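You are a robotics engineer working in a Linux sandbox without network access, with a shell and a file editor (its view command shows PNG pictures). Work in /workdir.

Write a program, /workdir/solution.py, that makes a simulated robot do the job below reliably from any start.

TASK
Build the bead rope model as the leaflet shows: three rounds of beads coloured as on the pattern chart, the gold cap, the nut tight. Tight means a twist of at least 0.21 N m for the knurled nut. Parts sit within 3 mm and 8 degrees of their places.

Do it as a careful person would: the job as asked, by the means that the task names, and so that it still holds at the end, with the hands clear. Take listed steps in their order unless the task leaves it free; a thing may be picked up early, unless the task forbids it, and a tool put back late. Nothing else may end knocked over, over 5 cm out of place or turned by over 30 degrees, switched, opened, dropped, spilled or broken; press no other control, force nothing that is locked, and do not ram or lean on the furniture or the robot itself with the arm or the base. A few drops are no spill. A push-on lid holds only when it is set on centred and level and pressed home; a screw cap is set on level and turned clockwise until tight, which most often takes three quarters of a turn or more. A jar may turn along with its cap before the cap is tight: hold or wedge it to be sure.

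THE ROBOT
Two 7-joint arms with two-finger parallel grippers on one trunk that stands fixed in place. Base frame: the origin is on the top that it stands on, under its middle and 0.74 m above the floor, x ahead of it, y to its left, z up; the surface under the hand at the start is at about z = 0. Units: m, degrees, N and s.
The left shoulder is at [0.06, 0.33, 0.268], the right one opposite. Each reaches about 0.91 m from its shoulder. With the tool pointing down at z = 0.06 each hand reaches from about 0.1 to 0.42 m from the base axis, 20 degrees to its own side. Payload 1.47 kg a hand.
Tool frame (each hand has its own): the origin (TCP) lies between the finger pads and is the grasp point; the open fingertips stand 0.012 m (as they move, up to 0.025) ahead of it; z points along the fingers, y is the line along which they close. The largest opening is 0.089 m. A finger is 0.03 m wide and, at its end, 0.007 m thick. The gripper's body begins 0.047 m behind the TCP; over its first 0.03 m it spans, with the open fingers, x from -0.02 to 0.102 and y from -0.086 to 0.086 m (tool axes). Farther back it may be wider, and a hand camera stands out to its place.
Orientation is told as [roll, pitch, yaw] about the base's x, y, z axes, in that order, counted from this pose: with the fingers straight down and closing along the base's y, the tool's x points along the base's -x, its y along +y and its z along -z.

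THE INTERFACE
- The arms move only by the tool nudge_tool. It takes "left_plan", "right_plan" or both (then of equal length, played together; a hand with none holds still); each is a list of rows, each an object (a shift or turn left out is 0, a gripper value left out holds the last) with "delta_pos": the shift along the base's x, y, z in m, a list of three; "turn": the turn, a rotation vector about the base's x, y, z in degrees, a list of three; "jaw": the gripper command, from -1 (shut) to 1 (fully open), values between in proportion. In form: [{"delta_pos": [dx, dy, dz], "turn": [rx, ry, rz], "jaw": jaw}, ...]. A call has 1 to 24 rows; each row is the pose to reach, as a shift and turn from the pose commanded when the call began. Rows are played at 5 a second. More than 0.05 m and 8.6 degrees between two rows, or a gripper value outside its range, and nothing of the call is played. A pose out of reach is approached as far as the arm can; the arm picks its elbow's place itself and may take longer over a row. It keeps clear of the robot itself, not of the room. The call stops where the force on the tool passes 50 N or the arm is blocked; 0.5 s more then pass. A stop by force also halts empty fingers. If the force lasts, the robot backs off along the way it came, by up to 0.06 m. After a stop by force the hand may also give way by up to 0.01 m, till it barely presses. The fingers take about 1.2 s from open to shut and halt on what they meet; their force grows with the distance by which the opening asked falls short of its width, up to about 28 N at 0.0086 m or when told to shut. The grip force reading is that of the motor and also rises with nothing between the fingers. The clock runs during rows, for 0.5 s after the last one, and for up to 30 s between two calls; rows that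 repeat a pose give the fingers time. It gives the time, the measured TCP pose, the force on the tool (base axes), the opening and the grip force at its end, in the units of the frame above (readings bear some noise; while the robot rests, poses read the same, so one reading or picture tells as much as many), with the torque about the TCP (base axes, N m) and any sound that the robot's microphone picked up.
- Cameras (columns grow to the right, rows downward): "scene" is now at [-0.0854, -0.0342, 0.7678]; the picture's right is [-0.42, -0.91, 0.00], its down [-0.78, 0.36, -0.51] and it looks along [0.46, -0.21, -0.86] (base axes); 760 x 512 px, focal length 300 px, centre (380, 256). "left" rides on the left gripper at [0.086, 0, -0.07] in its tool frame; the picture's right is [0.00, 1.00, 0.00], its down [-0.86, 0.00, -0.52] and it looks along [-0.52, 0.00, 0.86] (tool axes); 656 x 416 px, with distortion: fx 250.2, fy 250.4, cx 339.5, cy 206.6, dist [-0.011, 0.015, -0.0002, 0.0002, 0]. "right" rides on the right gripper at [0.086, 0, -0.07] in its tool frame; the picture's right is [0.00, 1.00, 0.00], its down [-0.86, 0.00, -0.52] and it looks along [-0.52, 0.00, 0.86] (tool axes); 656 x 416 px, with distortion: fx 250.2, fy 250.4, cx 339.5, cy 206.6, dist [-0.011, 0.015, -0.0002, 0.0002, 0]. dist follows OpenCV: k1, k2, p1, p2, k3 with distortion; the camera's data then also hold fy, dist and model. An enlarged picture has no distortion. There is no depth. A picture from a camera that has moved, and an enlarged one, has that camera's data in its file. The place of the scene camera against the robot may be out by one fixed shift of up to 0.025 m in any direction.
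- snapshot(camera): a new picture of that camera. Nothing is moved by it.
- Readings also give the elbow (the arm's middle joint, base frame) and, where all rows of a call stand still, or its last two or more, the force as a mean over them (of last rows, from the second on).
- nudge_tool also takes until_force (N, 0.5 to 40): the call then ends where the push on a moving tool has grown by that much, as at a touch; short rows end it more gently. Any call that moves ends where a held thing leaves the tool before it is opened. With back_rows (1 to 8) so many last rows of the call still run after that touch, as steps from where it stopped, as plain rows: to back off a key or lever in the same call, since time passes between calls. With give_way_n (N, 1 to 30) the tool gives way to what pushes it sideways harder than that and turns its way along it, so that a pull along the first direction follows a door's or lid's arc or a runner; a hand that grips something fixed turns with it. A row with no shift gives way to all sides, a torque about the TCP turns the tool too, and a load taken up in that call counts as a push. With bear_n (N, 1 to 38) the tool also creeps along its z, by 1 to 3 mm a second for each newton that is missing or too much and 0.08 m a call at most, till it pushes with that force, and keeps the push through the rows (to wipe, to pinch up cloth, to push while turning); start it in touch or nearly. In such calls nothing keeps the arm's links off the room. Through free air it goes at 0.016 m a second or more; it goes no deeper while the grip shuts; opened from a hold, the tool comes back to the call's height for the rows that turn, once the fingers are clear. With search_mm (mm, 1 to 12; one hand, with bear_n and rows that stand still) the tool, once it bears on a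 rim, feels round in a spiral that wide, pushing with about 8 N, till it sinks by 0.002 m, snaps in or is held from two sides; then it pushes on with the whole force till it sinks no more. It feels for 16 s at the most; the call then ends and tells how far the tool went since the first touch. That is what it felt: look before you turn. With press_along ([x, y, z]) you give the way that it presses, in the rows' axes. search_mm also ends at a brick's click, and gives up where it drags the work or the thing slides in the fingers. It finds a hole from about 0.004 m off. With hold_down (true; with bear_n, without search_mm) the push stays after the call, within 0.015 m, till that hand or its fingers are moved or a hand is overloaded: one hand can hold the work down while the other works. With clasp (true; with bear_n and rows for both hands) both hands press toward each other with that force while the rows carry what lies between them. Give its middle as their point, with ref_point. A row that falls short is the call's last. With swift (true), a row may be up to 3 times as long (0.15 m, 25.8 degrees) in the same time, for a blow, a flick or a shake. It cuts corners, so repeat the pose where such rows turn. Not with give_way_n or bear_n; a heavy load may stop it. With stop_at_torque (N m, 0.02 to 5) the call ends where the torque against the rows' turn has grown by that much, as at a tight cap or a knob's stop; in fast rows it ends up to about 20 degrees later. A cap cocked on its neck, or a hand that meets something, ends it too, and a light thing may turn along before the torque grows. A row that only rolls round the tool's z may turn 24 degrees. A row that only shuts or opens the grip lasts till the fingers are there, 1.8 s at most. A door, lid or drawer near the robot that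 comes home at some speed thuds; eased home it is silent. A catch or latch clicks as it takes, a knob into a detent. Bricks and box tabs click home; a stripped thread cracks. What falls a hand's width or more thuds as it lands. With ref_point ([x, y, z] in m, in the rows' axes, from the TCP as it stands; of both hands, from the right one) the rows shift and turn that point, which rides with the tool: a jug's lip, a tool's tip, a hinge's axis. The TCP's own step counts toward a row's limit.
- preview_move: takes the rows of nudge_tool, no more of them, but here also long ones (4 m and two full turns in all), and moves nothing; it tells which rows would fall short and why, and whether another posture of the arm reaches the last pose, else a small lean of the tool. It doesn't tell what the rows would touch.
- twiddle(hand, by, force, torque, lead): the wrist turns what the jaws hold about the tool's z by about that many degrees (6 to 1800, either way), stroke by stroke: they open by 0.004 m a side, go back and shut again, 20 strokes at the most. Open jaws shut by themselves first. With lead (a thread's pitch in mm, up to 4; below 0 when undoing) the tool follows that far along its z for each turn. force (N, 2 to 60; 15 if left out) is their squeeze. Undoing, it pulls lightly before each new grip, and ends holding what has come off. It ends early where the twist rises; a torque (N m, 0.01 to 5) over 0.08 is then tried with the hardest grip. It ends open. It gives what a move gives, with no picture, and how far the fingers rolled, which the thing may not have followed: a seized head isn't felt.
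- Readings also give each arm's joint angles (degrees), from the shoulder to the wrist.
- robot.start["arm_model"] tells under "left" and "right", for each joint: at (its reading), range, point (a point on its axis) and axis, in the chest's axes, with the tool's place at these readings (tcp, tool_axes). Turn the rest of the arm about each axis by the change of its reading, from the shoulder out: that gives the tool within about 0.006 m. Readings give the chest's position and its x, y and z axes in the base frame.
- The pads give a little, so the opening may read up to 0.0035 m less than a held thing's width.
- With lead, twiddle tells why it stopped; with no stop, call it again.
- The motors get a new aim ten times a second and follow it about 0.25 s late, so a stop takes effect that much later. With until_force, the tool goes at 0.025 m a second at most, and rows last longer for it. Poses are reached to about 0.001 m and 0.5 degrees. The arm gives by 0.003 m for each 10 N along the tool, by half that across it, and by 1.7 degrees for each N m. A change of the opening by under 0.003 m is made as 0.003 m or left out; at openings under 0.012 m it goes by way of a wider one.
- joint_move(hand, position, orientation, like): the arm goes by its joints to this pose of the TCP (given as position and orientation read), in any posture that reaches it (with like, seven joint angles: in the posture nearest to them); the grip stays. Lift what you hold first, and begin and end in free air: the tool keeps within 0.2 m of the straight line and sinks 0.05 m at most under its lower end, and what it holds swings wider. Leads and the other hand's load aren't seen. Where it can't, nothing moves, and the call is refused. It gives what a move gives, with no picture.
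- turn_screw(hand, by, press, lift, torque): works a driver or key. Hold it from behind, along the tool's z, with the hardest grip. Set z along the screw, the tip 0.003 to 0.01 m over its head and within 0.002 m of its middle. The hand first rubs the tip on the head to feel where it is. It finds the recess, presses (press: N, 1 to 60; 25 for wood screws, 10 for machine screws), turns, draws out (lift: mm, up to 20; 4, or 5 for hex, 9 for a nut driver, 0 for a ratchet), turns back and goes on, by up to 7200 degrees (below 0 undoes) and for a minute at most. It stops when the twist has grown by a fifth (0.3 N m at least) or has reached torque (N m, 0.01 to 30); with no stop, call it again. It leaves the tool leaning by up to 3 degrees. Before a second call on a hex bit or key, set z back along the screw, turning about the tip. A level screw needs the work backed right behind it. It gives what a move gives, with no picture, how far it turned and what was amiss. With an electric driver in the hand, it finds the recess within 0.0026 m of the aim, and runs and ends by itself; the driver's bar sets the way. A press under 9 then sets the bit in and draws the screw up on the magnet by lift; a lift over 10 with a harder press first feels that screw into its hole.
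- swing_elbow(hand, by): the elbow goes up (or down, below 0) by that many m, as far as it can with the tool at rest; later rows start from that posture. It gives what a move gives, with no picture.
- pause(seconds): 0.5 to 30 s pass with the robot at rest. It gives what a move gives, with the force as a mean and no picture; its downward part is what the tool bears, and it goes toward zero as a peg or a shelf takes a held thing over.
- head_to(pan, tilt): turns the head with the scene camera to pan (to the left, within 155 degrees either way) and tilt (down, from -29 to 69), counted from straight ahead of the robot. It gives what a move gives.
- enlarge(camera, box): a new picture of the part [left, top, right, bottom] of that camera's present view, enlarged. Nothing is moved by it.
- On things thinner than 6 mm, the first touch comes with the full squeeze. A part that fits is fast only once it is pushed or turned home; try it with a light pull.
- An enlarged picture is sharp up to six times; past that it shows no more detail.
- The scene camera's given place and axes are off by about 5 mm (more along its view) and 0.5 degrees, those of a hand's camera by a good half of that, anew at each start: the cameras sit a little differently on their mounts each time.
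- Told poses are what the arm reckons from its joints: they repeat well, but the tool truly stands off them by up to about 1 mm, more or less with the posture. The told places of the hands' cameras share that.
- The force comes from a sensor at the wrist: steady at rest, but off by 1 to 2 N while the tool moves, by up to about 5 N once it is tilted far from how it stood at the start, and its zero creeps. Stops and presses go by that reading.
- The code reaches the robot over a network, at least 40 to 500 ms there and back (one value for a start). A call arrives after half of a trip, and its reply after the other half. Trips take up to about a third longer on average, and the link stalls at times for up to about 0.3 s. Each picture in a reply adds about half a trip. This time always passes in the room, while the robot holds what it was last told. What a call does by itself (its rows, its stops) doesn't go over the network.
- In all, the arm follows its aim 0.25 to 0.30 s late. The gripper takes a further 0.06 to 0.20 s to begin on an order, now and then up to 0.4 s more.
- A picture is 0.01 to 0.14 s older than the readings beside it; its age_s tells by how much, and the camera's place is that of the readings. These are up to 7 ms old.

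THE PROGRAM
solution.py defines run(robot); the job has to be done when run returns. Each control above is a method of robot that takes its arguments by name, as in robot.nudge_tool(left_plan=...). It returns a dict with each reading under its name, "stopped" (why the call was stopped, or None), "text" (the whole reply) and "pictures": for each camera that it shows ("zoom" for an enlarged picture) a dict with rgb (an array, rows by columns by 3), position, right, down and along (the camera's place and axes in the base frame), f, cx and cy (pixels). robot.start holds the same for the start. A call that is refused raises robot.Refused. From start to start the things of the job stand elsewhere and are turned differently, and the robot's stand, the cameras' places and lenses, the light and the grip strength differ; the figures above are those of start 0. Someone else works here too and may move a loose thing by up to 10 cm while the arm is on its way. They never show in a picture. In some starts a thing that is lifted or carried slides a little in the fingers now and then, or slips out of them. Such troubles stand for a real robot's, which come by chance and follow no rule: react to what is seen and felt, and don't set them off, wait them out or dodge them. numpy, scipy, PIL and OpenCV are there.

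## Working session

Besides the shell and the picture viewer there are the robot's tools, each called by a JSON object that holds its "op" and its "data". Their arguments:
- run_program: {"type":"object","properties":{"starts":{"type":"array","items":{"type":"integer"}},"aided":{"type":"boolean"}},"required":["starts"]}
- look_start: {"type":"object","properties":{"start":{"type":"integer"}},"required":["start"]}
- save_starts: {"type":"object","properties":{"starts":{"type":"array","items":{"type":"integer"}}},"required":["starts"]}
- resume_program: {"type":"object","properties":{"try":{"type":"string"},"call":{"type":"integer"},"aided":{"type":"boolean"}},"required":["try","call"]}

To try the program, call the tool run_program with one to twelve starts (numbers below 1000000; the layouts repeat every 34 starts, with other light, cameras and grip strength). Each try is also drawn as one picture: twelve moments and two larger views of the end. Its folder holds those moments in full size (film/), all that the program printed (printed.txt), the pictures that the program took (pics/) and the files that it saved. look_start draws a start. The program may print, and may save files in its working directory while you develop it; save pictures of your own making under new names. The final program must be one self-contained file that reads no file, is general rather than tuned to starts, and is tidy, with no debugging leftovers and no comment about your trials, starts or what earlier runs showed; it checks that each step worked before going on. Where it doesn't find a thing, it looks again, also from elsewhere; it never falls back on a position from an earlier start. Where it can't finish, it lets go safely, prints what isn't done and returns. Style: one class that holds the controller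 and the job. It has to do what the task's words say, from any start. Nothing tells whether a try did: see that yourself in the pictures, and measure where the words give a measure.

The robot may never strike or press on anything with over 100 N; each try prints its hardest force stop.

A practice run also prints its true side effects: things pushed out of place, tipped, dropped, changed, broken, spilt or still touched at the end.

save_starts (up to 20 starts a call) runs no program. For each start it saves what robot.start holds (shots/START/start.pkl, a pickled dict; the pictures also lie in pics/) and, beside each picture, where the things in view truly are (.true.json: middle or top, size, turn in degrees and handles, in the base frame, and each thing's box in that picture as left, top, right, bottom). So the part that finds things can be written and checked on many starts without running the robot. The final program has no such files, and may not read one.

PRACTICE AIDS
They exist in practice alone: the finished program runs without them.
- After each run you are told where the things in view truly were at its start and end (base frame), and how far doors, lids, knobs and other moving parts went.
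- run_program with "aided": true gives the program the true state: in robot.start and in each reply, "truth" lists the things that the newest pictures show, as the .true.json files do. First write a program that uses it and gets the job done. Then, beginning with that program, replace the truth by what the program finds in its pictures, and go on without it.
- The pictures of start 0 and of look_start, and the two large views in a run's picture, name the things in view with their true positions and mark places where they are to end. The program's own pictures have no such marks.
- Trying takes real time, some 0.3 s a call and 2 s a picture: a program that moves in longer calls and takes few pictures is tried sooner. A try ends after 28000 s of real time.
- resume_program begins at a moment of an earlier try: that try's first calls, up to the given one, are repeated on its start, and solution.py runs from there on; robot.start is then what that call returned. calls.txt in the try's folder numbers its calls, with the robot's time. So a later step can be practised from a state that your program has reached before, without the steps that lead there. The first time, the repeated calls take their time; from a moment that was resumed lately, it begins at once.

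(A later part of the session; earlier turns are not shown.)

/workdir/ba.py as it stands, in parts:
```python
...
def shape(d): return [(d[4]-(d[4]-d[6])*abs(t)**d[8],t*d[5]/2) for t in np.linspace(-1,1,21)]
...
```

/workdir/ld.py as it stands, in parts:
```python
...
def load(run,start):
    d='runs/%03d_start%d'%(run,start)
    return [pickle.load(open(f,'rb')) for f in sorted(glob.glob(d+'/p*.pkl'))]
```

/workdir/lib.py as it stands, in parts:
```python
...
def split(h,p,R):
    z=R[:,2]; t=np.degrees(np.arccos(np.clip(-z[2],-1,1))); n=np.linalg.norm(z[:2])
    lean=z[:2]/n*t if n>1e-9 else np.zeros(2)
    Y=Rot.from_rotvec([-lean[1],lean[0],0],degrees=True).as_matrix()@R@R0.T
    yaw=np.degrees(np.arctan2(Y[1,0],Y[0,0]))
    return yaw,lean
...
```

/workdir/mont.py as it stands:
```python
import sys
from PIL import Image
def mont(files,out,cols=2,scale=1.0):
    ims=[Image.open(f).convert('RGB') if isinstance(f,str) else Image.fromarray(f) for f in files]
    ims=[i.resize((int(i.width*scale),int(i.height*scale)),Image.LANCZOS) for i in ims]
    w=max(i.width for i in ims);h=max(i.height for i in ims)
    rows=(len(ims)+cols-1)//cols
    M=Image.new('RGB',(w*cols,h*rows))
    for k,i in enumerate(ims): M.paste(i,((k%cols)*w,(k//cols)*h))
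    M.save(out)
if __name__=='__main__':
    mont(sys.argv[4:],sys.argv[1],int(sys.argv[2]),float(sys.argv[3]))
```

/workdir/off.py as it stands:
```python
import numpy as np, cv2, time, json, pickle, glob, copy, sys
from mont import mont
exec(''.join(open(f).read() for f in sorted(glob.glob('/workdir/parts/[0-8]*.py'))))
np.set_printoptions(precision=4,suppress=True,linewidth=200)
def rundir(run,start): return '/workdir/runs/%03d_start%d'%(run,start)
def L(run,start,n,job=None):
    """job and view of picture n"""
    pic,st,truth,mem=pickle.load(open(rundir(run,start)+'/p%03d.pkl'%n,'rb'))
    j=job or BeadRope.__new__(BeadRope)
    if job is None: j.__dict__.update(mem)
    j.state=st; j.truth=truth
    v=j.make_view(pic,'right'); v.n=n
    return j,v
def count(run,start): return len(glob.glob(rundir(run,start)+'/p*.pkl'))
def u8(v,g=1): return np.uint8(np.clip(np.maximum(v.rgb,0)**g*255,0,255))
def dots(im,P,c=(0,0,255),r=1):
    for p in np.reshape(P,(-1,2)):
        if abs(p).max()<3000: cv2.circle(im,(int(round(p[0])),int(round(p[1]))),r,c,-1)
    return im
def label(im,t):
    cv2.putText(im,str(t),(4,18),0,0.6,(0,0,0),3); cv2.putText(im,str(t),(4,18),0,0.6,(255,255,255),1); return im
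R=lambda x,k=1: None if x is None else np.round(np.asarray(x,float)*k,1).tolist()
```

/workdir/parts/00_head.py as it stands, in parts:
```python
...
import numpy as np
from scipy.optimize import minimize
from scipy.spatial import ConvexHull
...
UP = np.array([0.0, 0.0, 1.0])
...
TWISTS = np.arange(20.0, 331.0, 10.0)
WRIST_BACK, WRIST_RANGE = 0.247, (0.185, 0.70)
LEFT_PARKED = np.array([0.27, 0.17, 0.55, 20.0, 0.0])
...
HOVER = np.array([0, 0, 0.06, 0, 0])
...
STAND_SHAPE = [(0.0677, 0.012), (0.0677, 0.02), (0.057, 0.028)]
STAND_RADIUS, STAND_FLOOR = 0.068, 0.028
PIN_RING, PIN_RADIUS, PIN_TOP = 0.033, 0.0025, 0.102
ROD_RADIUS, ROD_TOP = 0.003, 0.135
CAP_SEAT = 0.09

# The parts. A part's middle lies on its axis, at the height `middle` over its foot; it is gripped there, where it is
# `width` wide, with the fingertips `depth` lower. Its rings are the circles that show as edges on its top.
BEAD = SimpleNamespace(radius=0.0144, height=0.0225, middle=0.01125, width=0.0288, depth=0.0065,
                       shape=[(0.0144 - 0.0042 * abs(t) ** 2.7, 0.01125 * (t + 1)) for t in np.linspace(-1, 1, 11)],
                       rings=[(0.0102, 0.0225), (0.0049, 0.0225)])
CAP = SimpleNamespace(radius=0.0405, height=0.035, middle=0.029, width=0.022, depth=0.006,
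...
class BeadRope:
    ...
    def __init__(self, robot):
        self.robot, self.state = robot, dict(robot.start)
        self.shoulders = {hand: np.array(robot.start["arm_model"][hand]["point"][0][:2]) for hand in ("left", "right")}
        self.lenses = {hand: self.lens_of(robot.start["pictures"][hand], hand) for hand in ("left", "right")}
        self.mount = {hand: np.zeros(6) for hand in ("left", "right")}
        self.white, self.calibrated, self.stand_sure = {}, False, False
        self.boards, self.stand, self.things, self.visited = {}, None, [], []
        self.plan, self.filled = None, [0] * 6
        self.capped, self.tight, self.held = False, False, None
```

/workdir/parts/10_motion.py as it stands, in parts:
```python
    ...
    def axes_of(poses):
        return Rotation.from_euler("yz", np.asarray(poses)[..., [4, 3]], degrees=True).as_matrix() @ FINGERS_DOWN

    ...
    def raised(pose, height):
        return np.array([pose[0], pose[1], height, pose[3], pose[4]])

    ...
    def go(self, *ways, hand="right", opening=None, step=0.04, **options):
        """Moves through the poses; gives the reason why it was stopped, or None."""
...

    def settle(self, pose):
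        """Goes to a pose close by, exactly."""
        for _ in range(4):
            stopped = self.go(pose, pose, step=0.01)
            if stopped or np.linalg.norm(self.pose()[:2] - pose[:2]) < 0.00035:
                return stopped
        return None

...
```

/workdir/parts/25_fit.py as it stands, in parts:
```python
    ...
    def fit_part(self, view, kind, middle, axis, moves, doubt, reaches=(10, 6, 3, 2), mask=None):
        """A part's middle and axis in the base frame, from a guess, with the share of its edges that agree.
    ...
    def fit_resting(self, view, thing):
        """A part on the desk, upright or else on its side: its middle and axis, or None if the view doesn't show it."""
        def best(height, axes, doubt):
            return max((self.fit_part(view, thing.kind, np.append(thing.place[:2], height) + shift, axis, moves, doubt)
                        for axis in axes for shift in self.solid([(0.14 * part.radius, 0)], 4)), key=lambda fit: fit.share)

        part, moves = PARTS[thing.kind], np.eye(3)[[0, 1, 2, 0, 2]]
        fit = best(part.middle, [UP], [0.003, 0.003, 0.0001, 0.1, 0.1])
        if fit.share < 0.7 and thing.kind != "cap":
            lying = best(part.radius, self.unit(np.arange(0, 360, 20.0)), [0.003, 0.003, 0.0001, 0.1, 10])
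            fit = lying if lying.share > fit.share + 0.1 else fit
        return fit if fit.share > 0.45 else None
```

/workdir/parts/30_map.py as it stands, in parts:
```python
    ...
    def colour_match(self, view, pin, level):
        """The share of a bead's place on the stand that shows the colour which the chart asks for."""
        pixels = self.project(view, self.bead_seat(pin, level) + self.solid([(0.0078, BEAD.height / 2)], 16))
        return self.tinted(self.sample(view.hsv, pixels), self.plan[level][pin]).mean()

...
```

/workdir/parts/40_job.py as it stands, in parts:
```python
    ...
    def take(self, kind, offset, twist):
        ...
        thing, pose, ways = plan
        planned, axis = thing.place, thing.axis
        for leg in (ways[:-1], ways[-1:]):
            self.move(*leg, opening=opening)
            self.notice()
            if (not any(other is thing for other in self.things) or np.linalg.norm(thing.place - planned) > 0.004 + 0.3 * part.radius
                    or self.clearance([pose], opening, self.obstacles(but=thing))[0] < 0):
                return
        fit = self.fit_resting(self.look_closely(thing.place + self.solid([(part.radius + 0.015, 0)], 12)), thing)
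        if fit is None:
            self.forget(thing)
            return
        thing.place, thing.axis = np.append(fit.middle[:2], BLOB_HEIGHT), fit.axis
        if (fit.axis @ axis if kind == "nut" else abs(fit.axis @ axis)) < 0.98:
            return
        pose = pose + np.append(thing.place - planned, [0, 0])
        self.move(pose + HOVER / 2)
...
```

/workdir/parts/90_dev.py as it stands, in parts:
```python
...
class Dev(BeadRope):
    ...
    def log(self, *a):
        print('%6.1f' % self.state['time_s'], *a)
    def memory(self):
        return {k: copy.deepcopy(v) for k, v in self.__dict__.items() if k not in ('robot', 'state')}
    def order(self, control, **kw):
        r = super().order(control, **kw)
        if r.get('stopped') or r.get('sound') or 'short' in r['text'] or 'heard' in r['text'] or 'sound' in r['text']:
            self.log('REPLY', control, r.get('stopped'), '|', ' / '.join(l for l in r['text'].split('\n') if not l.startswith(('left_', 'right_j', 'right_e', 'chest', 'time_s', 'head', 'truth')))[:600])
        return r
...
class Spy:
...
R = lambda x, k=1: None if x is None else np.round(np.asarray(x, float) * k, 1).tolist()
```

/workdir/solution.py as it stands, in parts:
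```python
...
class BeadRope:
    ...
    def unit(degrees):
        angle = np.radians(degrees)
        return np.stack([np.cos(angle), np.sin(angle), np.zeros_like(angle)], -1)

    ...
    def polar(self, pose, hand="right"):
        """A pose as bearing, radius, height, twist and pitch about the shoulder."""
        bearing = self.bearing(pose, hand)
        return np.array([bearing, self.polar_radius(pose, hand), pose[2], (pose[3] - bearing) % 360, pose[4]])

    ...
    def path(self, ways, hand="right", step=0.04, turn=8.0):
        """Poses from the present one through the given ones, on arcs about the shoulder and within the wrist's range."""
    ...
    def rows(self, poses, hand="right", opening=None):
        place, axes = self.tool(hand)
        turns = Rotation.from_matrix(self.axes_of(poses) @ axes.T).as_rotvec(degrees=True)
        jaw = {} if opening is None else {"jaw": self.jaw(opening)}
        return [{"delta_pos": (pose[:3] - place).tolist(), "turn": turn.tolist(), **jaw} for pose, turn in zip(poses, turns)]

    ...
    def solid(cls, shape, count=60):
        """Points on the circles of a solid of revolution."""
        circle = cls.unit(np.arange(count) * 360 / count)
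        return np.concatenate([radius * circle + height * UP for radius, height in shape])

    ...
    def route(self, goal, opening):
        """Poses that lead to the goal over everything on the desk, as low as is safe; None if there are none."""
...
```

View /workdir/v/a.png

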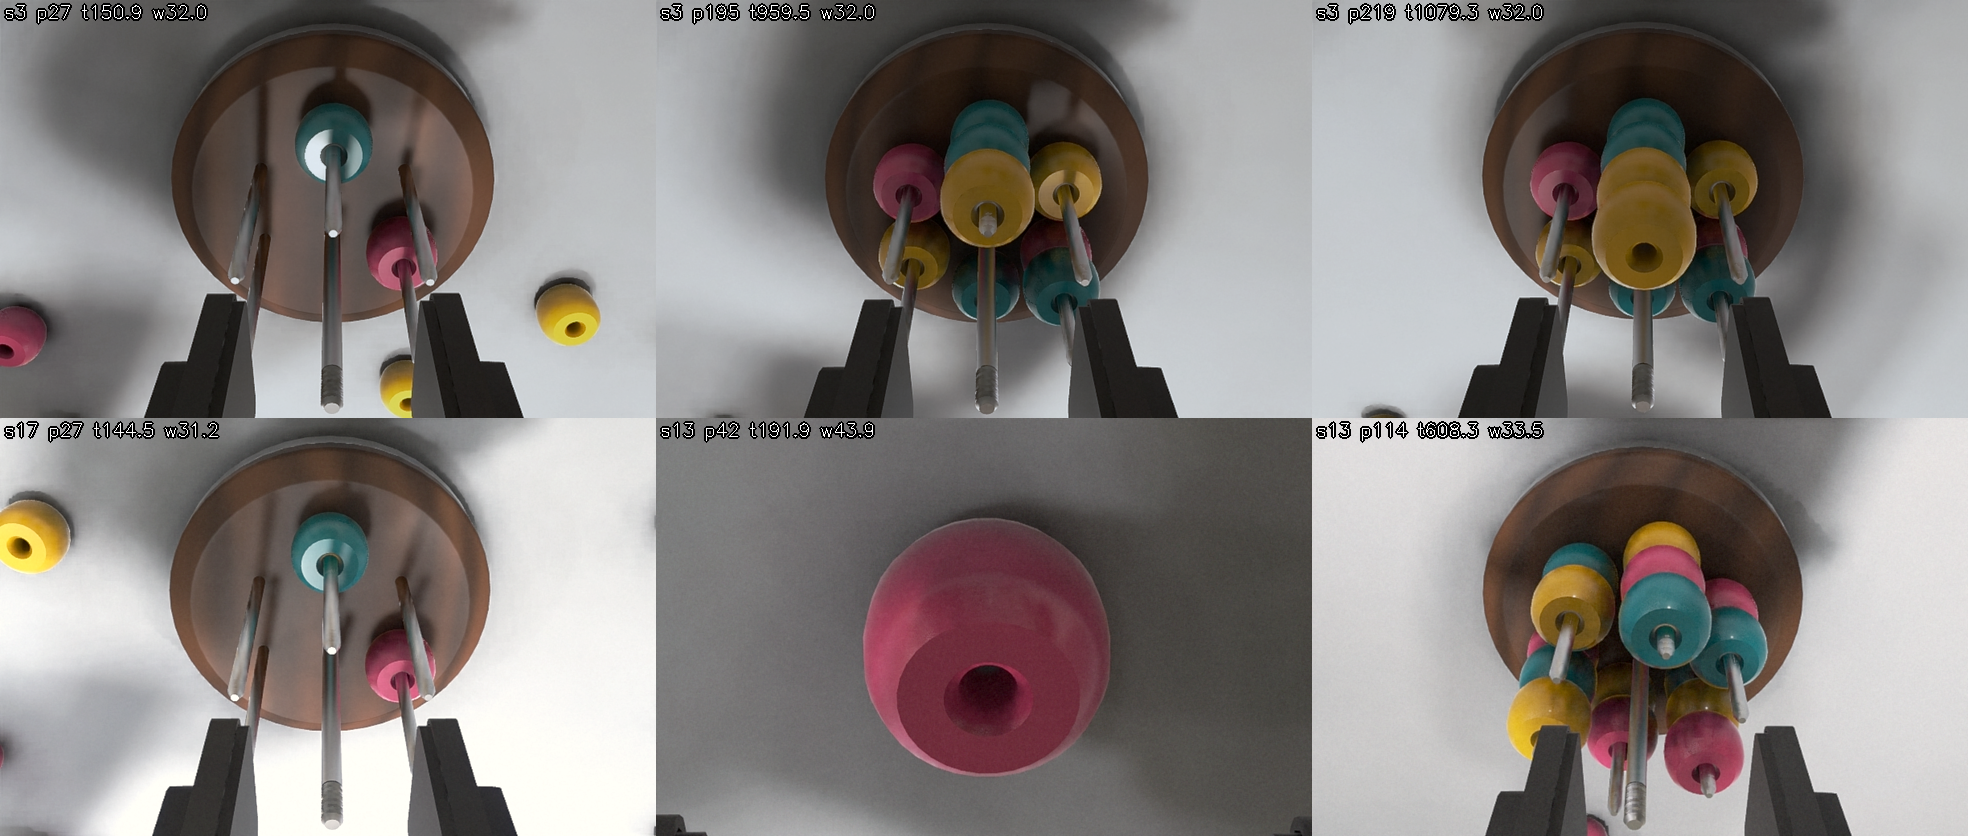

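```bash
cd /workdir && python3 - <<'E'
s=open('parts/00_head.py').read()
s=s.replace("STAND_RADIUS, STAND_FLOOR = 0.068, 0.028","STAND_RADIUS, STAND_FLOOR = 0.068, 0.026").replace("CAP_SEAT = 0.09\n","CAP_SEAT = 0.092\n")
s=s.replace("height=0.0225, middle=0.01125","height=0.022, middle=0.011").replace("0.01125 * (t + 1)","0.011 * (t + 1)").replace("rings=[(0.0102, 0.0225), (0.0049, 0.0225)]","rings=[(0.0102, 0.0222), (0.0049, 0.0222)]")
open('parts/00_head.py','w').write(s)
s=open('parts/30_map.py').read()
s=s.replace("self.solid([(0.0078, BEAD.height / 2)], 16))","self.solid([(0.0078, 0.011), (0.0128, 0.005)], 16))")
open('parts/30_map.py','w').write(s)
s=open('parts/25_fit.py').read()
s=s.replace('''            return max((self.fit_part(view, thing.kind, np.append(thing.place[:2], height) + shift, axis, moves, doubt)
                        for axis in axes for shift in self.solid([(0.14 * part.radius, 0)], 4)), key=lambda fit: fit.share)
''','''            return max((self.fit_part(view, thing.kind, np.append(thing.place[:2], height) + shift, axis, moves, doubt)
                        for axis in axes for shift in shifts), key=lambda fit: fit.share)
''')
s=s.replace('''        fit = best(part.middle, [UP], [0.003, 0.003, 0.0001, 0.1, 0.1])
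        if fit.share < 0.7 and thing.kind != "cap":''','''        shifts = np.vstack([np.zeros(3), self.solid([(0.18 * part.radius, 0)], 6)])
        fit = best(part.middle, [UP], [0.003, 0.003, 0.0003, 0.1, 0.1])
        if fit.share < 0.6 and thing.kind != "cap":''')
open('parts/25_fit.py','w').write(s)
s=open('parts/40_job.py').read()
s=s.replace("self.solid([(part.radius + 0.015, 0)], 12)","self.solid([(part.radius + 0.025, 0)], 12)")
open('parts/40_job.py','w').write(s)
E
cat > mkres.py <<'E'
# mkres.py run start picture|end tailfile : solution.py that takes up the memory saved with that picture
import sys,pickle,base64,zlib,glob
run,start,n,tail=sys.argv[1:5]
d='/workdir/runs/%03d_start%d'%(int(run),int(start))
if n=='end':
    mem=pickle.load(open(d+'/end.mem','rb')); st=pickle.load(open(sorted(glob.glob(d+'/p*.pkl'))[-1],'rb'))[1]
else: _,st,_,mem=pickle.load(open(d+'/p%03d.pkl'%int(n),'rb'))
blob=base64.b64encode(zlib.compress(pickle.dumps((mem,st)))).decode()
src=''.join(open(f).read() for f in sorted(glob.glob('parts/[0-8]*.py')))+open('parts/90_dev.py').read()+open('parts/91_run.py').read().split('def run(robot)')[0]
src+='''
import base64, zlib
def run(robot):
    spy = Spy(robot); s = spy.job = Dev.__new__(Dev); mem, st = pickle.loads(zlib.decompress(base64.b64decode(%r)))
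    mem.pop('n', None); s.__dict__.update(mem); s.robot = spy; s.state = st; s.order('pause', seconds=0.5)
    try:
        trial(s)
    except Exception:
        traceback.print_exc(limit=-3, file=__import__('sys').stdout)
    pickle.dump(s.memory(), open('end.mem', 'wb')); s.log('END calls', spy.count, s.filled)
'''%blob+open(tail).read()
open('solution.py','w').write(src)
E
cat > tr.py <<'E'
def trial(s):
    print(s.pose(), s.state['right_joint angles'], s.robot.start.keys())
    def pv(ways):
        poses = s.path(ways, step=0.15, turn=35)
        t = s.robot.preview_move(right_plan=s.rows(poses))['text']
        print(R(s.polar(ways[-1]), [1, 1e3, 1e3, 1, 1]), len(poses), t[:900])
    for b, r, tw, p in ((-10.2, 0.444, 60.6, 0), (52.8, 0.1986, 61, 0), (53, 0.205, 150, 0), (74.7, 0.243, 180, 0), (93.5, 0.23, 20, -10), (0, 0.104, 170, -30)):
        pose = np.array([*(s.shoulders['right'] + r * s.unit(b)[:2]), 0.029, b + tw, p])
        ways = s.route(pose + HOVER, 0.044)
        if ways: pv(ways + [pose])
E
python3 mkres.py 11 13 51 tr.py; sed -n 188,196p runs/011_start13/calls.txt | cut -c1-200; python3 - <<'E'
import pickle
d=pickle.load(open('/workdir/shots/13/start.pkl','rb'))
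import pprint; pprint.pprint(d['arm_model']['right'],width=200)
E
```

```text
188 225.9 s nudge_tool
189 228.3 s nudge_tool
190 229.5 s nudge_tool
191 231.0 s nudge_tool
192 232.1 s pause
193 232.2 s enlarge
194 232.5 s preview_move
195 232.6 s preview_move
196 232.8 s preview_move
{'at': [-67.29, -19.99, 40.84, 128.68, 14.03, 67.34, 146.28],
 'axis': [[0.0, 0.0, 1.0], [0.9225, 0.386, 0.0], [-0.132, 0.3154, 0.9397], [0.4607, 0.8589, -0.2236], [0.7677, -0.5121, -0.3853], [0.5549, 0.8319, 0.0001], [0.0, 0.0001, -1.0]],
 'point': [[0.06, -0.33, 0.0], [0.06, -0.33, 0.0], [0.0213, -0.2376, 0.2754], [0.0674, -0.2588, 0.289], [0.3649, -0.4346, 0.2264], [0.3649, -0.4346, 0.2264], [0.4281, -0.4768, 0.1294]],
 'range': [[-175.0, 175.0], [-116.0, 118.0], [-175.0, 175.0], [-3.0, 181.0], [-175.0, 175.0], [-95.0, 178.0], [-175.0, 175.0]],
 'slides': [False, False, False, False, False, False, False],
 'tcp': [0.4281, -0.4767, -0.0204],
 'tool_axes': [[-1.0, -0.0003, 0.0], [-0.0003, 1.0, 0.0001], [0.0, 0.0001, -1.0]]}
```

{"op": "resume_program", "data": {"try": "011_start13", "call": 193}}

```text
start 13: the program ran to its end; ended at 234 s after 7 calls; force stops 0; side effects: none; picture: runs/012_start13/film.png
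truly, at the start (base frame, m): pin stand middle [0.358, -0.162, 0.068], turned 35.0 degrees; pink model bead middle [0.406, -0.327, 0.011], turned 111.0 degrees; yellow model bead middle [0.208, -0.268, 0.011], turned 36.0 degrees; teal model bead middle [0.508, -0.334, 0.011], turned 19.0 degrees; pink model bead middle [0.152, 0.009, 0.011], turned -56.0 degrees; yellow model bead middle [0.099, -0.156, 0.011], turned -45.0 degrees; teal model bead middle [0.618, -0.408, 0.011], turned -112.0 degrees; teal model bead middle [0.5, -0.405, 0.011], turned -53.0 degrees; pink model bead middle [0.561, -0.179, 0.011], turned -26.0 degrees; yellow model bead middle [0.384, -0.012, 0.011], turned 7.0 degrees; teal model bead middle [0.179, -0.166, 0.011], turned 124.0 degrees; pink model bead middle [0.422, -0.446, 0.011], turned -3.0 degrees; yellow model bead middle [0.487, -0.206, 0.011], turned 37.0 degrees; yellow model bead middle [0.561, -0.5, 0.011], turned -154.0 degrees; teal model bead middle [0.252, 0.132, 0.011], turned -126.0 degrees; pink model bead middle [0.123, -0.099, 0.011], turned -102.0 degrees
truly, at the end (base frame, m): pin stand middle [0.358, -0.162, 0.068], turned 35.0 degrees; pink model bead middle [0.388, -0.176, 0.037], turned 133.0 degrees; yellow model bead middle [0.208, -0.268, 0.011], turned 36.0 degrees; teal model bead middle [0.354, -0.128, 0.037], turned 66.0 degrees; pink model bead middle [0.152, 0.009, 0.011], turned -56.0 degrees; yellow model bead middle [0.099, -0.156, 0.011], turned -45.0 degrees; teal model bead middle [0.618, -0.408, 0.011], turned -112.0 degrees; teal model bead middle [0.5, -0.405, 0.011], turned -53.0 degrees; pink model bead middle [0.328, -0.148, 0.037], turned -18.0 degrees; yellow model bead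 middle [0.385, -0.143, 0.037], turned 41.0 degrees; teal model bead middle [0.179, -0.166, 0.011], turned 124.0 degrees; pink model bead middle [0.422, -0.446, 0.011], turned -3.0 degrees; yellow model bead middle [0.331, -0.181, 0.037], turned 47.0 degrees; yellow model bead middle [0.561, -0.5, 0.011], turned -154.0 degrees; teal model bead middle [0.252, 0.132, 0.011], turned -126.0 degrees; pink model bead middle [0.123, -0.099, 0.011], turned -102.0 degrees
[  0.3239  -0.1459   0.1799 -24.4     -0.1   ] [-100.5, 34.7, 138.5, 148.9, -25.7, 61.1, -99.1] dict_keys(['stopped', 'text', 'time_s', 'left_position', 'left_orientation', 'left_wrist_force', 'left_ft_torque', 'left_gripper_width', 'left_finger_force', 'left_joint angles', 'left_elbow', 'right_position', 'right_orientation', 'right_wrist_force', 'right_ft_torque', 'right_gripper_width', 'right_finger_force', 'right_joint angles', 'right_elbow', 'chest position', 'chest axes', 'head pan, tilt', '2.44 times; it has an f, cx and cy of its own', 'pictures', 'arm_model'])
[-10.2, 444.0, 29.0, 60.6, 0.0] 12 right hand would fall short: row 7, 8, 9, 10, 11, 12 (row 7: joint 2, 7 at its end (1 is at the shoulder); short by 0.011 m and 85.0 degrees; another posture of the arm reaches the last pose)
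[52.8, 198.6, 29.0, 61.0, 0.0] 10 right hand would fall short: row 7, 8, 9, 10 (row 7: joint 2, 7 at its end (1 is at the shoulder); short by 0.001 m and 27.0 degrees; another posture of the arm reaches the last pose)
[53.0, 205.0, 29.0, 150.0, 0.0] 7 right hand would fall short: row 7 (row 7: the arm would meet the robot's body; short by 0.015 m and 0.0 degrees; another posture of the arm reaches the last pose)
[74.7, 243.0, 29.0, 180.0, 0.0] 6 every row is in reach
[93.5, 230.0, 29.0, 20.0, -10.0] 12 right hand would fall short: row 11, 12 (row 11: the arm would meet the robot's body; short by 0.137 m and 0.0 degrees; another posture of the arm reaches the last pose)
[0.0, 104.0, 29.0, 170.0, -30.0] 9 right hand would fall short: row 8, 9 (row 8: the arm would meet the robot's body; short by 0.009 m and 0.0 degrees; another posture of the arm reaches the last pose)
 233.4 END calls 7 [1, 1, 1, 0, 1, 0]
```

```bash
cd /workdir && cat > t8.py <<'E'
import pickle,glob,numpy as np
for s in (13,17):
  for f in sorted(glob.glob('runs/011_start%d/p*.pkl'%s))[:116:5]:
    st=pickle.load(open(f,'rb'))[1]; p=np.array(st['right_position']); d=p[:2]-[0.06,-0.33]; b=np.degrees(np.arctan2(d[1],d[0]))
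    print(s,f[-7:-4],'b%4.0f r%.2f z%.2f tw%4.0f'%(b,np.hypot(*d),p[2],(st['right_orientation'][2]-b)%360),np.round(st['right_joint angles']).astype(int).tolist(),np.round(st['right_elbow'],2))
E
python3 t8.py
cat > tr.py <<'E'
def trial(s):
    def P(b, r, z, tw, p): return np.array([*(s.shoulders['right'] + r * s.unit(b)[:2]), z, b + tw, p])
    s.go(s.raised(s.pose(), 0.25))
    for k in range(2):
        r = s.order('swing_elbow', hand='right', by=0.3); s.log(r['text'].split('\n')[-1][:200], s.state['right_joint angles'], s.state['right_elbow'], s.pose())
    for tw in (180, 120, 60, 25, 240, 300):
        s.go(P(20, 0.3, 0.2, tw, 0)); j0 = s.state['right_joint angles']
        r = s.order('swing_elbow', hand='right', by=0.3); s.log(tw, j0, s.state['right_joint angles'], s.state['right_elbow'])
        for p in (-30, -15, 0, 15, 30):
            line = ''
            for r in np.arange(0.10, 0.265, 0.02):
                pose = P(20, r, 0.011, tw, p); pose[:3] -= s.axes_of(pose)[:, 2] * 0.018
                poses = s.path([P(20, 0.3, 0.12, tw, p), pose + HOVER, pose], step=0.15, turn=35)
                t = s.robot.preview_move(right_plan=s.rows(poses))['text']
                line += ' ok' if 'every row' in t else ' ' + ('b' if 'body' in t else 'j' if 'joint' in t else '?') + ('A' if 'another posture' in t else '-')
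            print('   ', p, line)
E
python3 mkres.py 11 13 51 tr.py
```

```text
13 001 b  10 r0.36 z0.36 tw  25 [-48, -33, 42, 116, 21, 90, 134] [ 0.   -0.21  0.54]
13 006 b   9 r0.36 z0.36 tw 325 [9, -22, 0, 117, 0, 85, -145] [ 0.   -0.34  0.56]
13 011 b  29 r0.34 z0.20 tw 130 [-17, -31, 42, 143, 23, 63, 30] [-0.04 -0.26  0.54]
13 016 b  -0 r0.35 z0.19 tw 121 [-114, 43, 122, 142, -38, 69, 92] [ 0.03 -0.51  0.5 ]
13 021 b  25 r0.36 z0.18 tw 131 [-90, 34, 121, 141, -33, 63, 76] [ 0.1  -0.47  0.52]
13 026 b  35 r0.36 z0.14 tw 241 [-66, 52, 107, 143, -53, 69, -20] [ 0.2  -0.51  0.46]
13 031 b  29 r0.30 z0.19 tw  17 [-126, 34, 156, 152, -14, 60, 175] [ 0.   -0.44  0.54]
13 036 b  44 r0.46 z0.09 tw 140 [-95, -12, 139, 130, 12, 41, 31] [ 0.1  -0.23  0.55]
13 041 b  17 r0.52 z0.09 tw 300 [-116, -30, 129, 114, 31, 50, -141] [ 0.17 -0.19  0.5 ]
13 046 b  17 r0.52 z0.19 tw 300 [-109, -21, 120, 108, 21, 62, -135] [ 0.15 -0.22  0.53]
13 051 b  35 r0.32 z0.18 tw 301 [-100, 35, 138, 149, -26, 61, -99] [ 0.07 -0.47  0.53]
13 056 b  24 r0.33 z0.14 tw  72 [-110, 28, 133, 152, -26, 51, 128] [ 0.06 -0.44  0.54]
13 061 b  25 r0.37 z0.19 tw 131 [-95, 31, 125, 140, -28, 62, 73] [ 0.09 -0.46  0.53]
13 066 b  63 r0.40 z0.09 tw 239 [-26, 31, 90, 140, -43, 49, -27] [ 0.22 -0.35  0.52]
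13 071 b  75 r0.35 z0.09 tw  20 [-83, 10, 156, 153, -7, 37, 164] [ 0.08 -0.33  0.56]
13 076 b  74 r0.27 z0.19 tw 151 [-63, 50, 142, 156, -30, 70, 57] [ 0.18 -0.49  0.49]
13 081 b  30 r0.38 z0.18 tw 185 [-79, 34, 116, 137, -34, 64, 22] [ 0.13 -0.46  0.52]
13 086 b  35 r0.32 z0.14 tw 301 [-73, 58, 113, 150, -55, 72, -77] [ 0.18 -0.54  0.44]
13 091 b  24 r0.33 z0.19 tw  72 [-117, 31, 144, 147, -21, 61, 126] [ 0.03 -0.45  0.54]
13 096 b  77 r0.18 z0.09 tw 150 [-79, 51, 144, 175, -25, 62, 46] [ 0.13 -0.52  0.48]
13 101 b -17 r0.38 z0.09 tw 240 [-109, 46, 94, 141, -56, 59, -19] [ 0.04 -0.54  0.48]
13 106 b  53 r0.27 z0.19 tw 141 [-98, 44, 153, 156, -20, 66, 57] [ 0.06 -0.5   0.51]
13 111 b  54 r0.21 z0.09 tw 170 [-103, 51, 148, 177, -30, 53, 31] [ 0.04 -0.53  0.49]
13 116 b  28 r0.30 z0.19 tw  22 [-128, 34, 158, 152, -14, 60, 170] [ 0.   -0.44  0.54]
17 001 b  10 r0.36 z0.36 tw  25 [-35, -27, 34, 116, 15, 88, 140] [-0.   -0.25  0.55]
17 006 b  10 r0.36 z0.36 tw 325 [18, -22, -7, 117, -3, 85, -142] [ 0.   -0.35  0.56]
17 011 b  18 r0.48 z0.20 tw 130 [23, 3, -5, 118, 0, 59, 50] [ 0.12 -0.31  0.56]
17 016 b  12 r0.34 z0.19 tw  91 [20, -24, -8, 147, -4, 57, 93] [-0.   -0.36  0.56]
17 021 b  13 r0.49 z0.18 tw 101 [22, 6, -10, 118, 2, 56, 77] [ 0.14 -0.31  0.55]
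17 026 b  20 r0.51 z0.14 tw 215 [31, 14, -11, 115, 3, 52, -37] [ 0.17 -0.28  0.54]
17 031 b  19 r0.44 z0.19 tw 330 [28, -2, -8, 126, -1, 56, -150] [ 0.1  -0.32  0.56]
17 036 b -10 r0.41 z0.09 tw 180 [4, 3, -14, 139, 1, 38, -1] [ 0.13 -0.34  0.56]
17 041 b  36 r0.30 z0.09 tw 269 [39, -18, -4, 161, -1, 37, -88] [ 0.03 -0.36  0.56]
17 046 b  52 r0.27 z0.19 tw  20 [24, -44, 26, 156, 20, 65, 142] [-0.1  -0.38  0.51]
17 051 b  14 r0.45 z0.18 tw  41 [-3, -1, 17, 126, 1, 54, 138] [ 0.11 -0.32  0.56]
17 056 b  13 r0.49 z0.14 tw 102 [-3, 10, 16, 122, -3, 49, 80] [ 0.16 -0.32  0.55]
17 061 b  20 r0.51 z0.19 tw 214 [-8, 11, 30, 112, -6, 59, -30] [ 0.16 -0.32  0.55]
17 066 b  -7 r0.34 z0.09 tw 330 [-19, -11, 13, 154, 4, 37, -153] [ 0.06 -0.32  0.57]
17 071 b  24 r0.24 z0.09 tw 151 [-17, -46, 49, 170, 43, 54, -2] [-0.11 -0.24  0.49]
17 076 b -28 r0.52 z0.19 tw 269 [-60, 14, 34, 108, -9, 60, -83] [ 0.14 -0.41  0.54]
17 081 b  22 r0.48 z0.18 tw 273 [-37, 8, 60, 120, -8, 56, -86] [ 0.14 -0.33  0.56]
17 086 b  14 r0.45 z0.14 tw  40 [-85, -52, 87, 125, 56, 72, 100] [ 0.09 -0.1   0.45]
17 091 b  13 r0.49 z0.19 tw 101 [-92, -36, 92, 115, 39, 69, 50] [ 0.12 -0.16  0.5 ]
17 096 b  12 r0.18 z0.09 tw 211 [-18, -54, 43, 174, 31, 65, -51] [-0.14 -0.23  0.47]
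17 101 b -17 r0.71 z0.09 tw 220 [-45, 60, 46, 66, -37, 61, -25] [ 0.28 -0.5   0.38]
17 106 b  19 r0.45 z0.19 tw 330 [-57, 48, 93, 113, -40, 82, -120] [ 0.22 -0.48  0.47]
17 111 b  19 r0.45 z0.19 tw 331 [-57, 48, 93, 113, -40, 82, -120] [ 0.22 -0.48  0.47]
17 116 b  19 r0.45 z0.19 tw 331 [-57, 48, 93, 113, -40, 82, -120] [ 0.22 -0.48  0.47]
```

{"op": "resume_program", "data": {"try": "011_start13", "call": 193}}

```text
start 13: the program ran to its end; ended at 292 s after 287 calls; force stops 0; side effects: none; picture: runs/013_start13/film.png
truly, at the start (base frame, m): pin stand middle [0.358, -0.162, 0.068], turned 35.0 degrees; pink model bead middle [0.406, -0.327, 0.011], turned 111.0 degrees; yellow model bead middle [0.208, -0.268, 0.011], turned 36.0 degrees; teal model bead middle [0.508, -0.334, 0.011], turned 19.0 degrees; pink model bead middle [0.152, 0.009, 0.011], turned -56.0 degrees; yellow model bead middle [0.099, -0.156, 0.011], turned -45.0 degrees; teal model bead middle [0.618, -0.408, 0.011], turned -112.0 degrees; teal model bead middle [0.5, -0.405, 0.011], turned -53.0 degrees; pink model bead middle [0.561, -0.179, 0.011], turned -26.0 degrees; yellow model bead middle [0.384, -0.012, 0.011], turned 7.0 degrees; teal model bead middle [0.179, -0.166, 0.011], turned 124.0 degrees; pink model bead middle [0.422, -0.446, 0.011], turned -3.0 degrees; yellow model bead middle [0.487, -0.206, 0.011], turned 37.0 degrees; yellow model bead middle [0.561, -0.5, 0.011], turned -154.0 degrees; teal model bead middle [0.252, 0.132, 0.011], turned -126.0 degrees; pink model bead middle [0.123, -0.099, 0.011], turned -102.0 degrees
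truly, at the end (base frame, m): pin stand middle [0.358, -0.162, 0.068], turned 35.0 degrees; pink model bead middle [0.388, -0.176, 0.037], turned 133.0 degrees; yellow model bead middle [0.208, -0.268, 0.011], turned 36.0 degrees; teal model bead middle [0.354, -0.128, 0.037], turned 66.0 degrees; pink model bead middle [0.152, 0.009, 0.011], turned -56.0 degrees; yellow model bead middle [0.099, -0.156, 0.011], turned -45.0 degrees; teal model bead middle [0.618, -0.408, 0.011], turned -112.0 degrees; teal model bead middle [0.5, -0.405, 0.011], turned -53.0 degrees; pink model bead middle [0.328, -0.148, 0.037], turned -18.0 degrees; yellow model bead middle [0.385, -0.143, 0.037], turned 41.0 degrees; teal model bead middle [0.179, -0.166, 0.011], turned 124.0 degrees; pink model bead middle [0.422, -0.446, 0.011], turned -3.0 degrees; yellow model bead middle [0.331, -0.181, 0.037], turned 47.0 degrees; yellow model bead middle [0.561, -0.5, 0.011], turned -154.0 degrees; teal model bead middle [0.252, 0.132, 0.011], turned -126.0 degrees; pink model bead middle [0.123, -0.099, 0.011], turned -102.0 degrees
 235.6 head pan, tilt: [-20.7, 61.3] [-116.8, 33.1, 156.4, 140.8, -13.5, 70.6, -108.0] [0.025, -0.4461, 0.5401] [  0.3239  -0.1457   0.2498 -24.4     -0.1   ]
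 236.6 head pan, tilt: [-20.7, 61.3] [-126.3, 31.4, 164.2, 141.0, -8.8, 69.6, -112.4] [0.0069, -0.4269, 0.545] [  0.3241  -0.1459   0.2497 -24.4     -0.1   ]
 241.7 180 [-130.6, 36.6, 153.2, 150.7, -17.0, 64.0, 15.0] [-140.4, 34.3, 162.0, 150.9, -11.0, 62.6, 9.5] [-0.0248, -0.421, 0.5379]
    -30  ok ok ok ok ok ok ok ok ok
    -15  bA bA ok ok ok ok ok ok ok
    0  b- b- bA bA bA bA ok ok ok
    15  b- b- b- b- bA bA bA bA bA
    30  b- b- b- b- b- b- b- b- bA
 249.9 120 [-131.7, 35.9, 154.3, 150.7, -16.5, 63.6, 74.6] [-140.7, 33.9, 162.3, 151.0, -11.1, 62.4, 69.8] [-0.024, -0.4199, 0.5391]
    -30  b- ok ok ok ok ok ok ok ok
    -15  b- b- bA bA ok ok ok ok ok
    0  b- b- b- bA bA bA ok ok ok
    15  b- b- b- b- bA bA ok ok ok
    30  b- b- b- bA bA bA ok ok ok
 258.1 60 [-132.6, 35.9, 155.2, 150.7, -15.9, 63.6, 133.9] [-142.4, 33.7, 163.9, 151.0, -9.9, 62.1, 129.0] [-0.027, -0.4149, 0.54]
    -30  b- b- b- b- bA bA bA bA bA
    -15  j- j- j- jA bA jA jA bA bA
    0  b- b- bA bA bA bA ok ok ok
    15  b- b- bA ok ok ok ok ok ok
    30  b- ok ok ok ok ok ok ok ok
 265.7 25 [-138.8, 34.7, 160.6, 151.0, -12.2, 62.7, 165.9] [-154.3, 32.8, 174.7, 151.3, -3.2, 61.5, 157.7] [-0.0409, -0.3841, 0.5431]
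    -30  b- b- b- b- b- b- b- bA bA
    -15  b- b- b- b- b- bA bA bA bA
    0  j- b- j- j- bA bA ok ok ok
    15  b- b- b- ok ok ok ok ok ok
    30  b- ok ok ok ok ok ok ok ok
 279.0 240 [-94.6, 59.5, 127.1, 147.9, -43.9, 80.7, -19.9] [-153.9, 32.9, 174.3, 151.3, -3.4, 61.4, -56.9] [-0.0412, -0.3848, 0.542]
    -30  b- ok ok ok ok ok ok ok ok
    -15  b- bA bA ok ok ok ok ok ok
    0  b- b- bA bA bA bA ok ok ok
    15  j- j- j- jA jA jA jA bA bA
    30  b- b- b- b- bA bA bA bA bA
 287.5 300 [-123.7, 39.2, 147.2, 150.7, -21.8, 65.3, -101.1] [-142.3, 34.1, 163.6, 151.2, -10.0, 62.1, -111.4] [-0.028, -0.4169, 0.5388]
    -30  b- b- b- bA bA bA ok ok ok
    -15  b- b- b- bA bA bA ok ok ok
    0  b- b- b- bA bA bA ok ok ok
    15  b- b- bA bA ok ok ok ok ok
    30  b- ok ok ok ok ok ok ok ok
 287.5 END calls 287 [1, 1, 1, 0, 1, 0]
```

```bash
cd /workdir && python3 - <<'E'
s=open('parts/00_head.py').read()
s=s.replace("WRIST_BACK, WRIST_RANGE = 0.247, (0.185, 0.70)","WRIST_BACK, WRIST_RANGE = 0.247, (0.215, 0.70)")
s=s.replace("from scipy.optimize import minimize","from scipy.optimize import least_squares, minimize")
s=s.replace('''        self.shoulders = {''','''        self.arm = robot.start["arm_model"]["right"]
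        self.shoulders = {''')
open('parts/00_head.py','w').write(s)
s=open('parts/10_motion.py').read()
s=s.replace('''    def settle(self, pose):''','''    def arm_points(self, angles):
        """The TCP and a point on each of the tool's axes, at these joint angles of the right arm."""
        points = self.arm["tcp"] + 0.2 * np.vstack([np.zeros(3), self.arm["tool_axes"]])
        for point, axis, change in list(zip(self.arm["point"], self.arm["axis"], angles - np.array(self.arm["at"])))[::-1]:
            points = point + Rotation.from_rotvec(np.multiply(axis, change), degrees=True).apply(points - point)
        return points

    def right_posture(self):
        """With the tool at rest, turns the upper arm back till the elbow is over the line from shoulder to hand."""
        angles = np.array(self.state["right_joint angles"], float)
        place, orientation, wanted = self.state["right_position"], self.state["right_orientation"], self.arm_points(angles)
        if abs(angles[2]) < 15:
            return
        for third in np.linspace(angles[2], 0, int(abs(angles[2]) / 30) + 2)[1:]:
            others = least_squares(lambda rest: (self.arm_points(np.insert(rest, 2, third)) - wanted).ravel(), np.delete(angles, 2))
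            angles = np.insert(others.x, 2, third)
            low, high = np.transpose(self.arm["range"])
            if others.cost > 1e-6 or (angles < low).any() or (angles > high).any():
                return
            try:
                self.order("joint_move", hand="right", position=place, orientation=orientation, like=angles.tolist())
                self.log(R(angles), self.state["right_joint angles"], self.pose())
            except self.robot.Refused as e:
                self.log(e)
                return

    def settle(self, pose):''')
open('parts/10_motion.py','w').write(s)
E
cat > tr.py <<'E'
def trial(s):
    s.arm = s.robot.start['arm_model']['right']
    def P(b, r, z, tw, p): return np.array([*(s.shoulders['right'] + r * s.unit(b)[:2]), z, b + tw, p])
    s.go(s.raised(s.pose(), 0.25))
    s.log(s.state['right_joint angles']); s.right_posture()
    for q in ((-10, 0.44, 0.19, 60, 0), (-20, 0.5, 0.19, 320, 0), (30, 0.35, 0.19, 25, 0), (80, 0.25, 0.19, 330, 0), (-20, 0.6, 0.19, 25, 0), (0, 0.12, 0.19, 180, -30), (0, 0.4, 0.19, 330, 0)):
        s.go(P(*q)); s.log(q, s.state['right_joint angles']); s.right_posture()
E
python3 mkres.py 11 13 51 tr.py
```

```text
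(no output)
```

{"op": "resume_program", "data": {"try": "011_start13", "call": 193}}

```text
start 13: the program ran to its end; ended at 308 s after 29 calls; force stops 0; side effects: none; picture: runs/014_start13/film.png
truly, at the start (base frame, m): pin stand middle [0.358, -0.162, 0.068], turned 35.0 degrees; pink model bead middle [0.406, -0.327, 0.011], turned 111.0 degrees; yellow model bead middle [0.208, -0.268, 0.011], turned 36.0 degrees; teal model bead middle [0.508, -0.334, 0.011], turned 19.0 degrees; pink model bead middle [0.152, 0.009, 0.011], turned -56.0 degrees; yellow model bead middle [0.099, -0.156, 0.011], turned -45.0 degrees; teal model bead middle [0.618, -0.408, 0.011], turned -112.0 degrees; teal model bead middle [0.5, -0.405, 0.011], turned -53.0 degrees; pink model bead middle [0.561, -0.179, 0.011], turned -26.0 degrees; yellow model bead middle [0.384, -0.012, 0.011], turned 7.0 degrees; teal model bead middle [0.179, -0.166, 0.011], turned 124.0 degrees; pink model bead middle [0.422, -0.446, 0.011], turned -3.0 degrees; yellow model bead middle [0.487, -0.206, 0.011], turned 37.0 degrees; yellow model bead middle [0.561, -0.5, 0.011], turned -154.0 degrees; teal model bead middle [0.252, 0.132, 0.011], turned -126.0 degrees; pink model bead middle [0.123, -0.099, 0.011], turned -102.0 degrees
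truly, at the end (base frame, m): pin stand middle [0.358, -0.162, 0.068], turned 35.0 degrees; pink model bead middle [0.388, -0.176, 0.037], turned 133.0 degrees; yellow model bead middle [0.208, -0.268, 0.011], turned 36.0 degrees; teal model bead middle [0.354, -0.128, 0.037], turned 66.0 degrees; pink model bead middle [0.152, 0.009, 0.011], turned -56.0 degrees; yellow model bead middle [0.099, -0.156, 0.011], turned -45.0 degrees; teal model bead middle [0.618, -0.408, 0.011], turned -112.0 degrees; teal model bead middle [0.5, -0.405, 0.011], turned -53.0 degrees; pink model bead middle [0.328, -0.148, 0.037], turned -18.0 degrees; yellow model bead middle [0.385, -0.143, 0.037], turned 41.0 degrees; teal model bead middle [0.179, -0.166, 0.011], turned 124.0 degrees; pink model bead middle [0.422, -0.446, 0.011], turned -3.0 degrees; yellow model bead middle [0.331, -0.181, 0.037], turned 47.0 degrees; yellow model bead middle [0.561, -0.5, 0.011], turned -154.0 degrees; teal model bead middle [0.252, 0.132, 0.011], turned -126.0 degrees; pink model bead middle [0.123, -0.099, 0.011], turned -102.0 degrees
 234.4 [-100.4, 38.7, 143.8, 140.3, -22.8, 73.8, -99.2]
 242.9 (-10, 0.44, 0.19, 60, 0) [-144.6, 4.6, 135.4, 127.2, -3.9, 56.1, 122.9]
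 244.4 [-115.8, 10.9, 108.3, 127.0, -12.3, 57.1, 129.5] [-113.7, 12.5, 106.6, 127.1, -14.2, 57.3, 130.8] [ 0.4921 -0.4064  0.1895 50.2    -0.2   ]
 252.1 (-20, 0.5, 0.19, 320, 0) [-89.6, 63.3, 98.6, 108.7, -61.9, 88.8, -99.6]
 253.7 [-86.6, 23.4, 73.9, 112.8, -25.2, 62.7, -122.3] [-85.7, 22.6, 72.8, 112.7, -24.2, 62.6, -123.3] [  0.5302  -0.5017   0.1905 -59.3      0.2   ]
 255.1 [-66.6, 11.8, 49.3, 113.6, -10.1, 59.0, -133.2] [-64.8, 11.6, 47.4, 113.3, -9.8, 59.4, -133.3] [  0.53    -0.5019   0.1905 -59.6      0.2   ]
 256.4 [-43.7, 8.6, 24.7, 113.8, -3.9, 58.4, -137.7] [-42.3, 8.7, 23.3, 113.6, -3.9, 58.7, -137.6] [  0.5299  -0.5016   0.1901 -59.6      0.2   ]
 257.7 [-20.1, 7.9, 0.0, 113.8, 0.3, 58.3, -140.8] [-20.9, 8.0, 0.7, 113.6, 0.1, 58.7, -140.7] [  0.5297  -0.5018   0.191  -59.5      0.3   ]
 265.1 (30, 0.35, 0.19, 25, 0) [-7.9, -25.7, 35.6, 143.7, 17.0, 58.7, 141.2]
 266.4 [11.3, -21.9, 17.8, 144.1, 7.6, 56.9, 149.0] [10.2, -22.0, 18.8, 144.1, 8.2, 57.0, 148.5] [ 0.3628 -0.1549  0.1898 54.7     0.    ]
 267.5 [30.2, -20.8, 0.0, 144.2, -0.2, 56.5, 155.6] [28.5, -20.8, 1.5, 144.2, 0.6, 56.6, 154.9] [ 0.3627 -0.1547  0.1903 54.7     0.    ]
 278.6 (80, 0.25, 0.19, 330, 0) [115.7, -52.1, -31.4, 158.8, -26.2, 70.9, -125.6]
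 279.8 [97.4, -46.4, -15.7, 159.8, -12.8, 66.0, -138.2] [96.5, -46.2, -14.9, 159.9, -12.2, 65.8, -138.5] [ 0.1035 -0.0841  0.1894 49.7    -0.3   ]
 281.0 [80.3, -44.8, 0.0, 160.1, -0.4, 64.6, -149.5] [80.6, -44.8, -0.2, 160.1, -0.6, 64.6, -149.0] [ 0.1034 -0.0839  0.1897 49.7    -0.3   ]
 293.1 (-20, 0.6, 0.19, 25, 0) [2.2, 29.5, -28.4, 87.1, 14.4, 67.1, 146.3]
 294.5 [-19.9, 26.8, 0.0, 87.4, -0.3, 65.8, 155.3] [-18.4, 26.8, -1.9, 87.3, 0.8, 65.8, 154.5] [ 0.6238 -0.5345  0.1904  5.1     0.    ]
 300.5 (0, 0.12, 0.19, 180, -30) [-2.1, -43.9, 1.9, 158.7, 0.6, 95.2, -0.9]
 305.1 (0, 0.4, 0.19, 330, 0) [33.8, -12.6, -32.3, 134.9, -8.1, 56.1, -143.5]
 306.3 [16.9, -11.1, -16.2, 135.0, -3.7, 55.7, -147.0] [17.1, -11.1, -16.3, 135.0, -3.8, 55.7, -146.9] [  0.4602  -0.3293   0.1897 -29.9     -0.1   ]
 307.4 [0.2, -10.6, 0.0, 135.0, -0.0, 55.6, -150.0] [0.6, -10.6, -0.4, 135.1, -0.2, 55.5, -149.9] [  0.4603  -0.329    0.1891 -29.8     -0.1   ]
 307.4 END calls 29 [1, 1, 1, 0, 1, 0]
```

```bash
cd /workdir && ls runs/011_start13/film | head -20; rm -f v/a.png; python3 - <<'E'
from off import *
ims=[]
import glob
for f in sorted(glob.glob('runs/011_start13/film/*'))[-3:]:
    im=cv2.imread(f)[...,::-1]; print(f,im.shape); ims.append(cv2.resize(im,(900,int(900*im.shape[0]/im.shape[1]))))
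for n in (77,108,109): 
    j,v=L(11,13,n); ims.append(cv2.resize(u8(v,0.7),ims[0].shape[1::-1]))
mont(ims,'v/a.png',3,0.75)
E
```

```text
00_0s.png
01_27s.png
02_61s.png
03_84s.png
04_108s.png
05_155s.png
06_195s.png
07_271s.png
08_336s.png
09_416s.png
10_573s.png
11_631s.png
runs/011_start13/film/09_416s.png (400, 640, 3)
runs/011_start13/film/10_573s.png (400, 640, 3)
runs/011_start13/film/11_631s.png (400, 640, 3)
```

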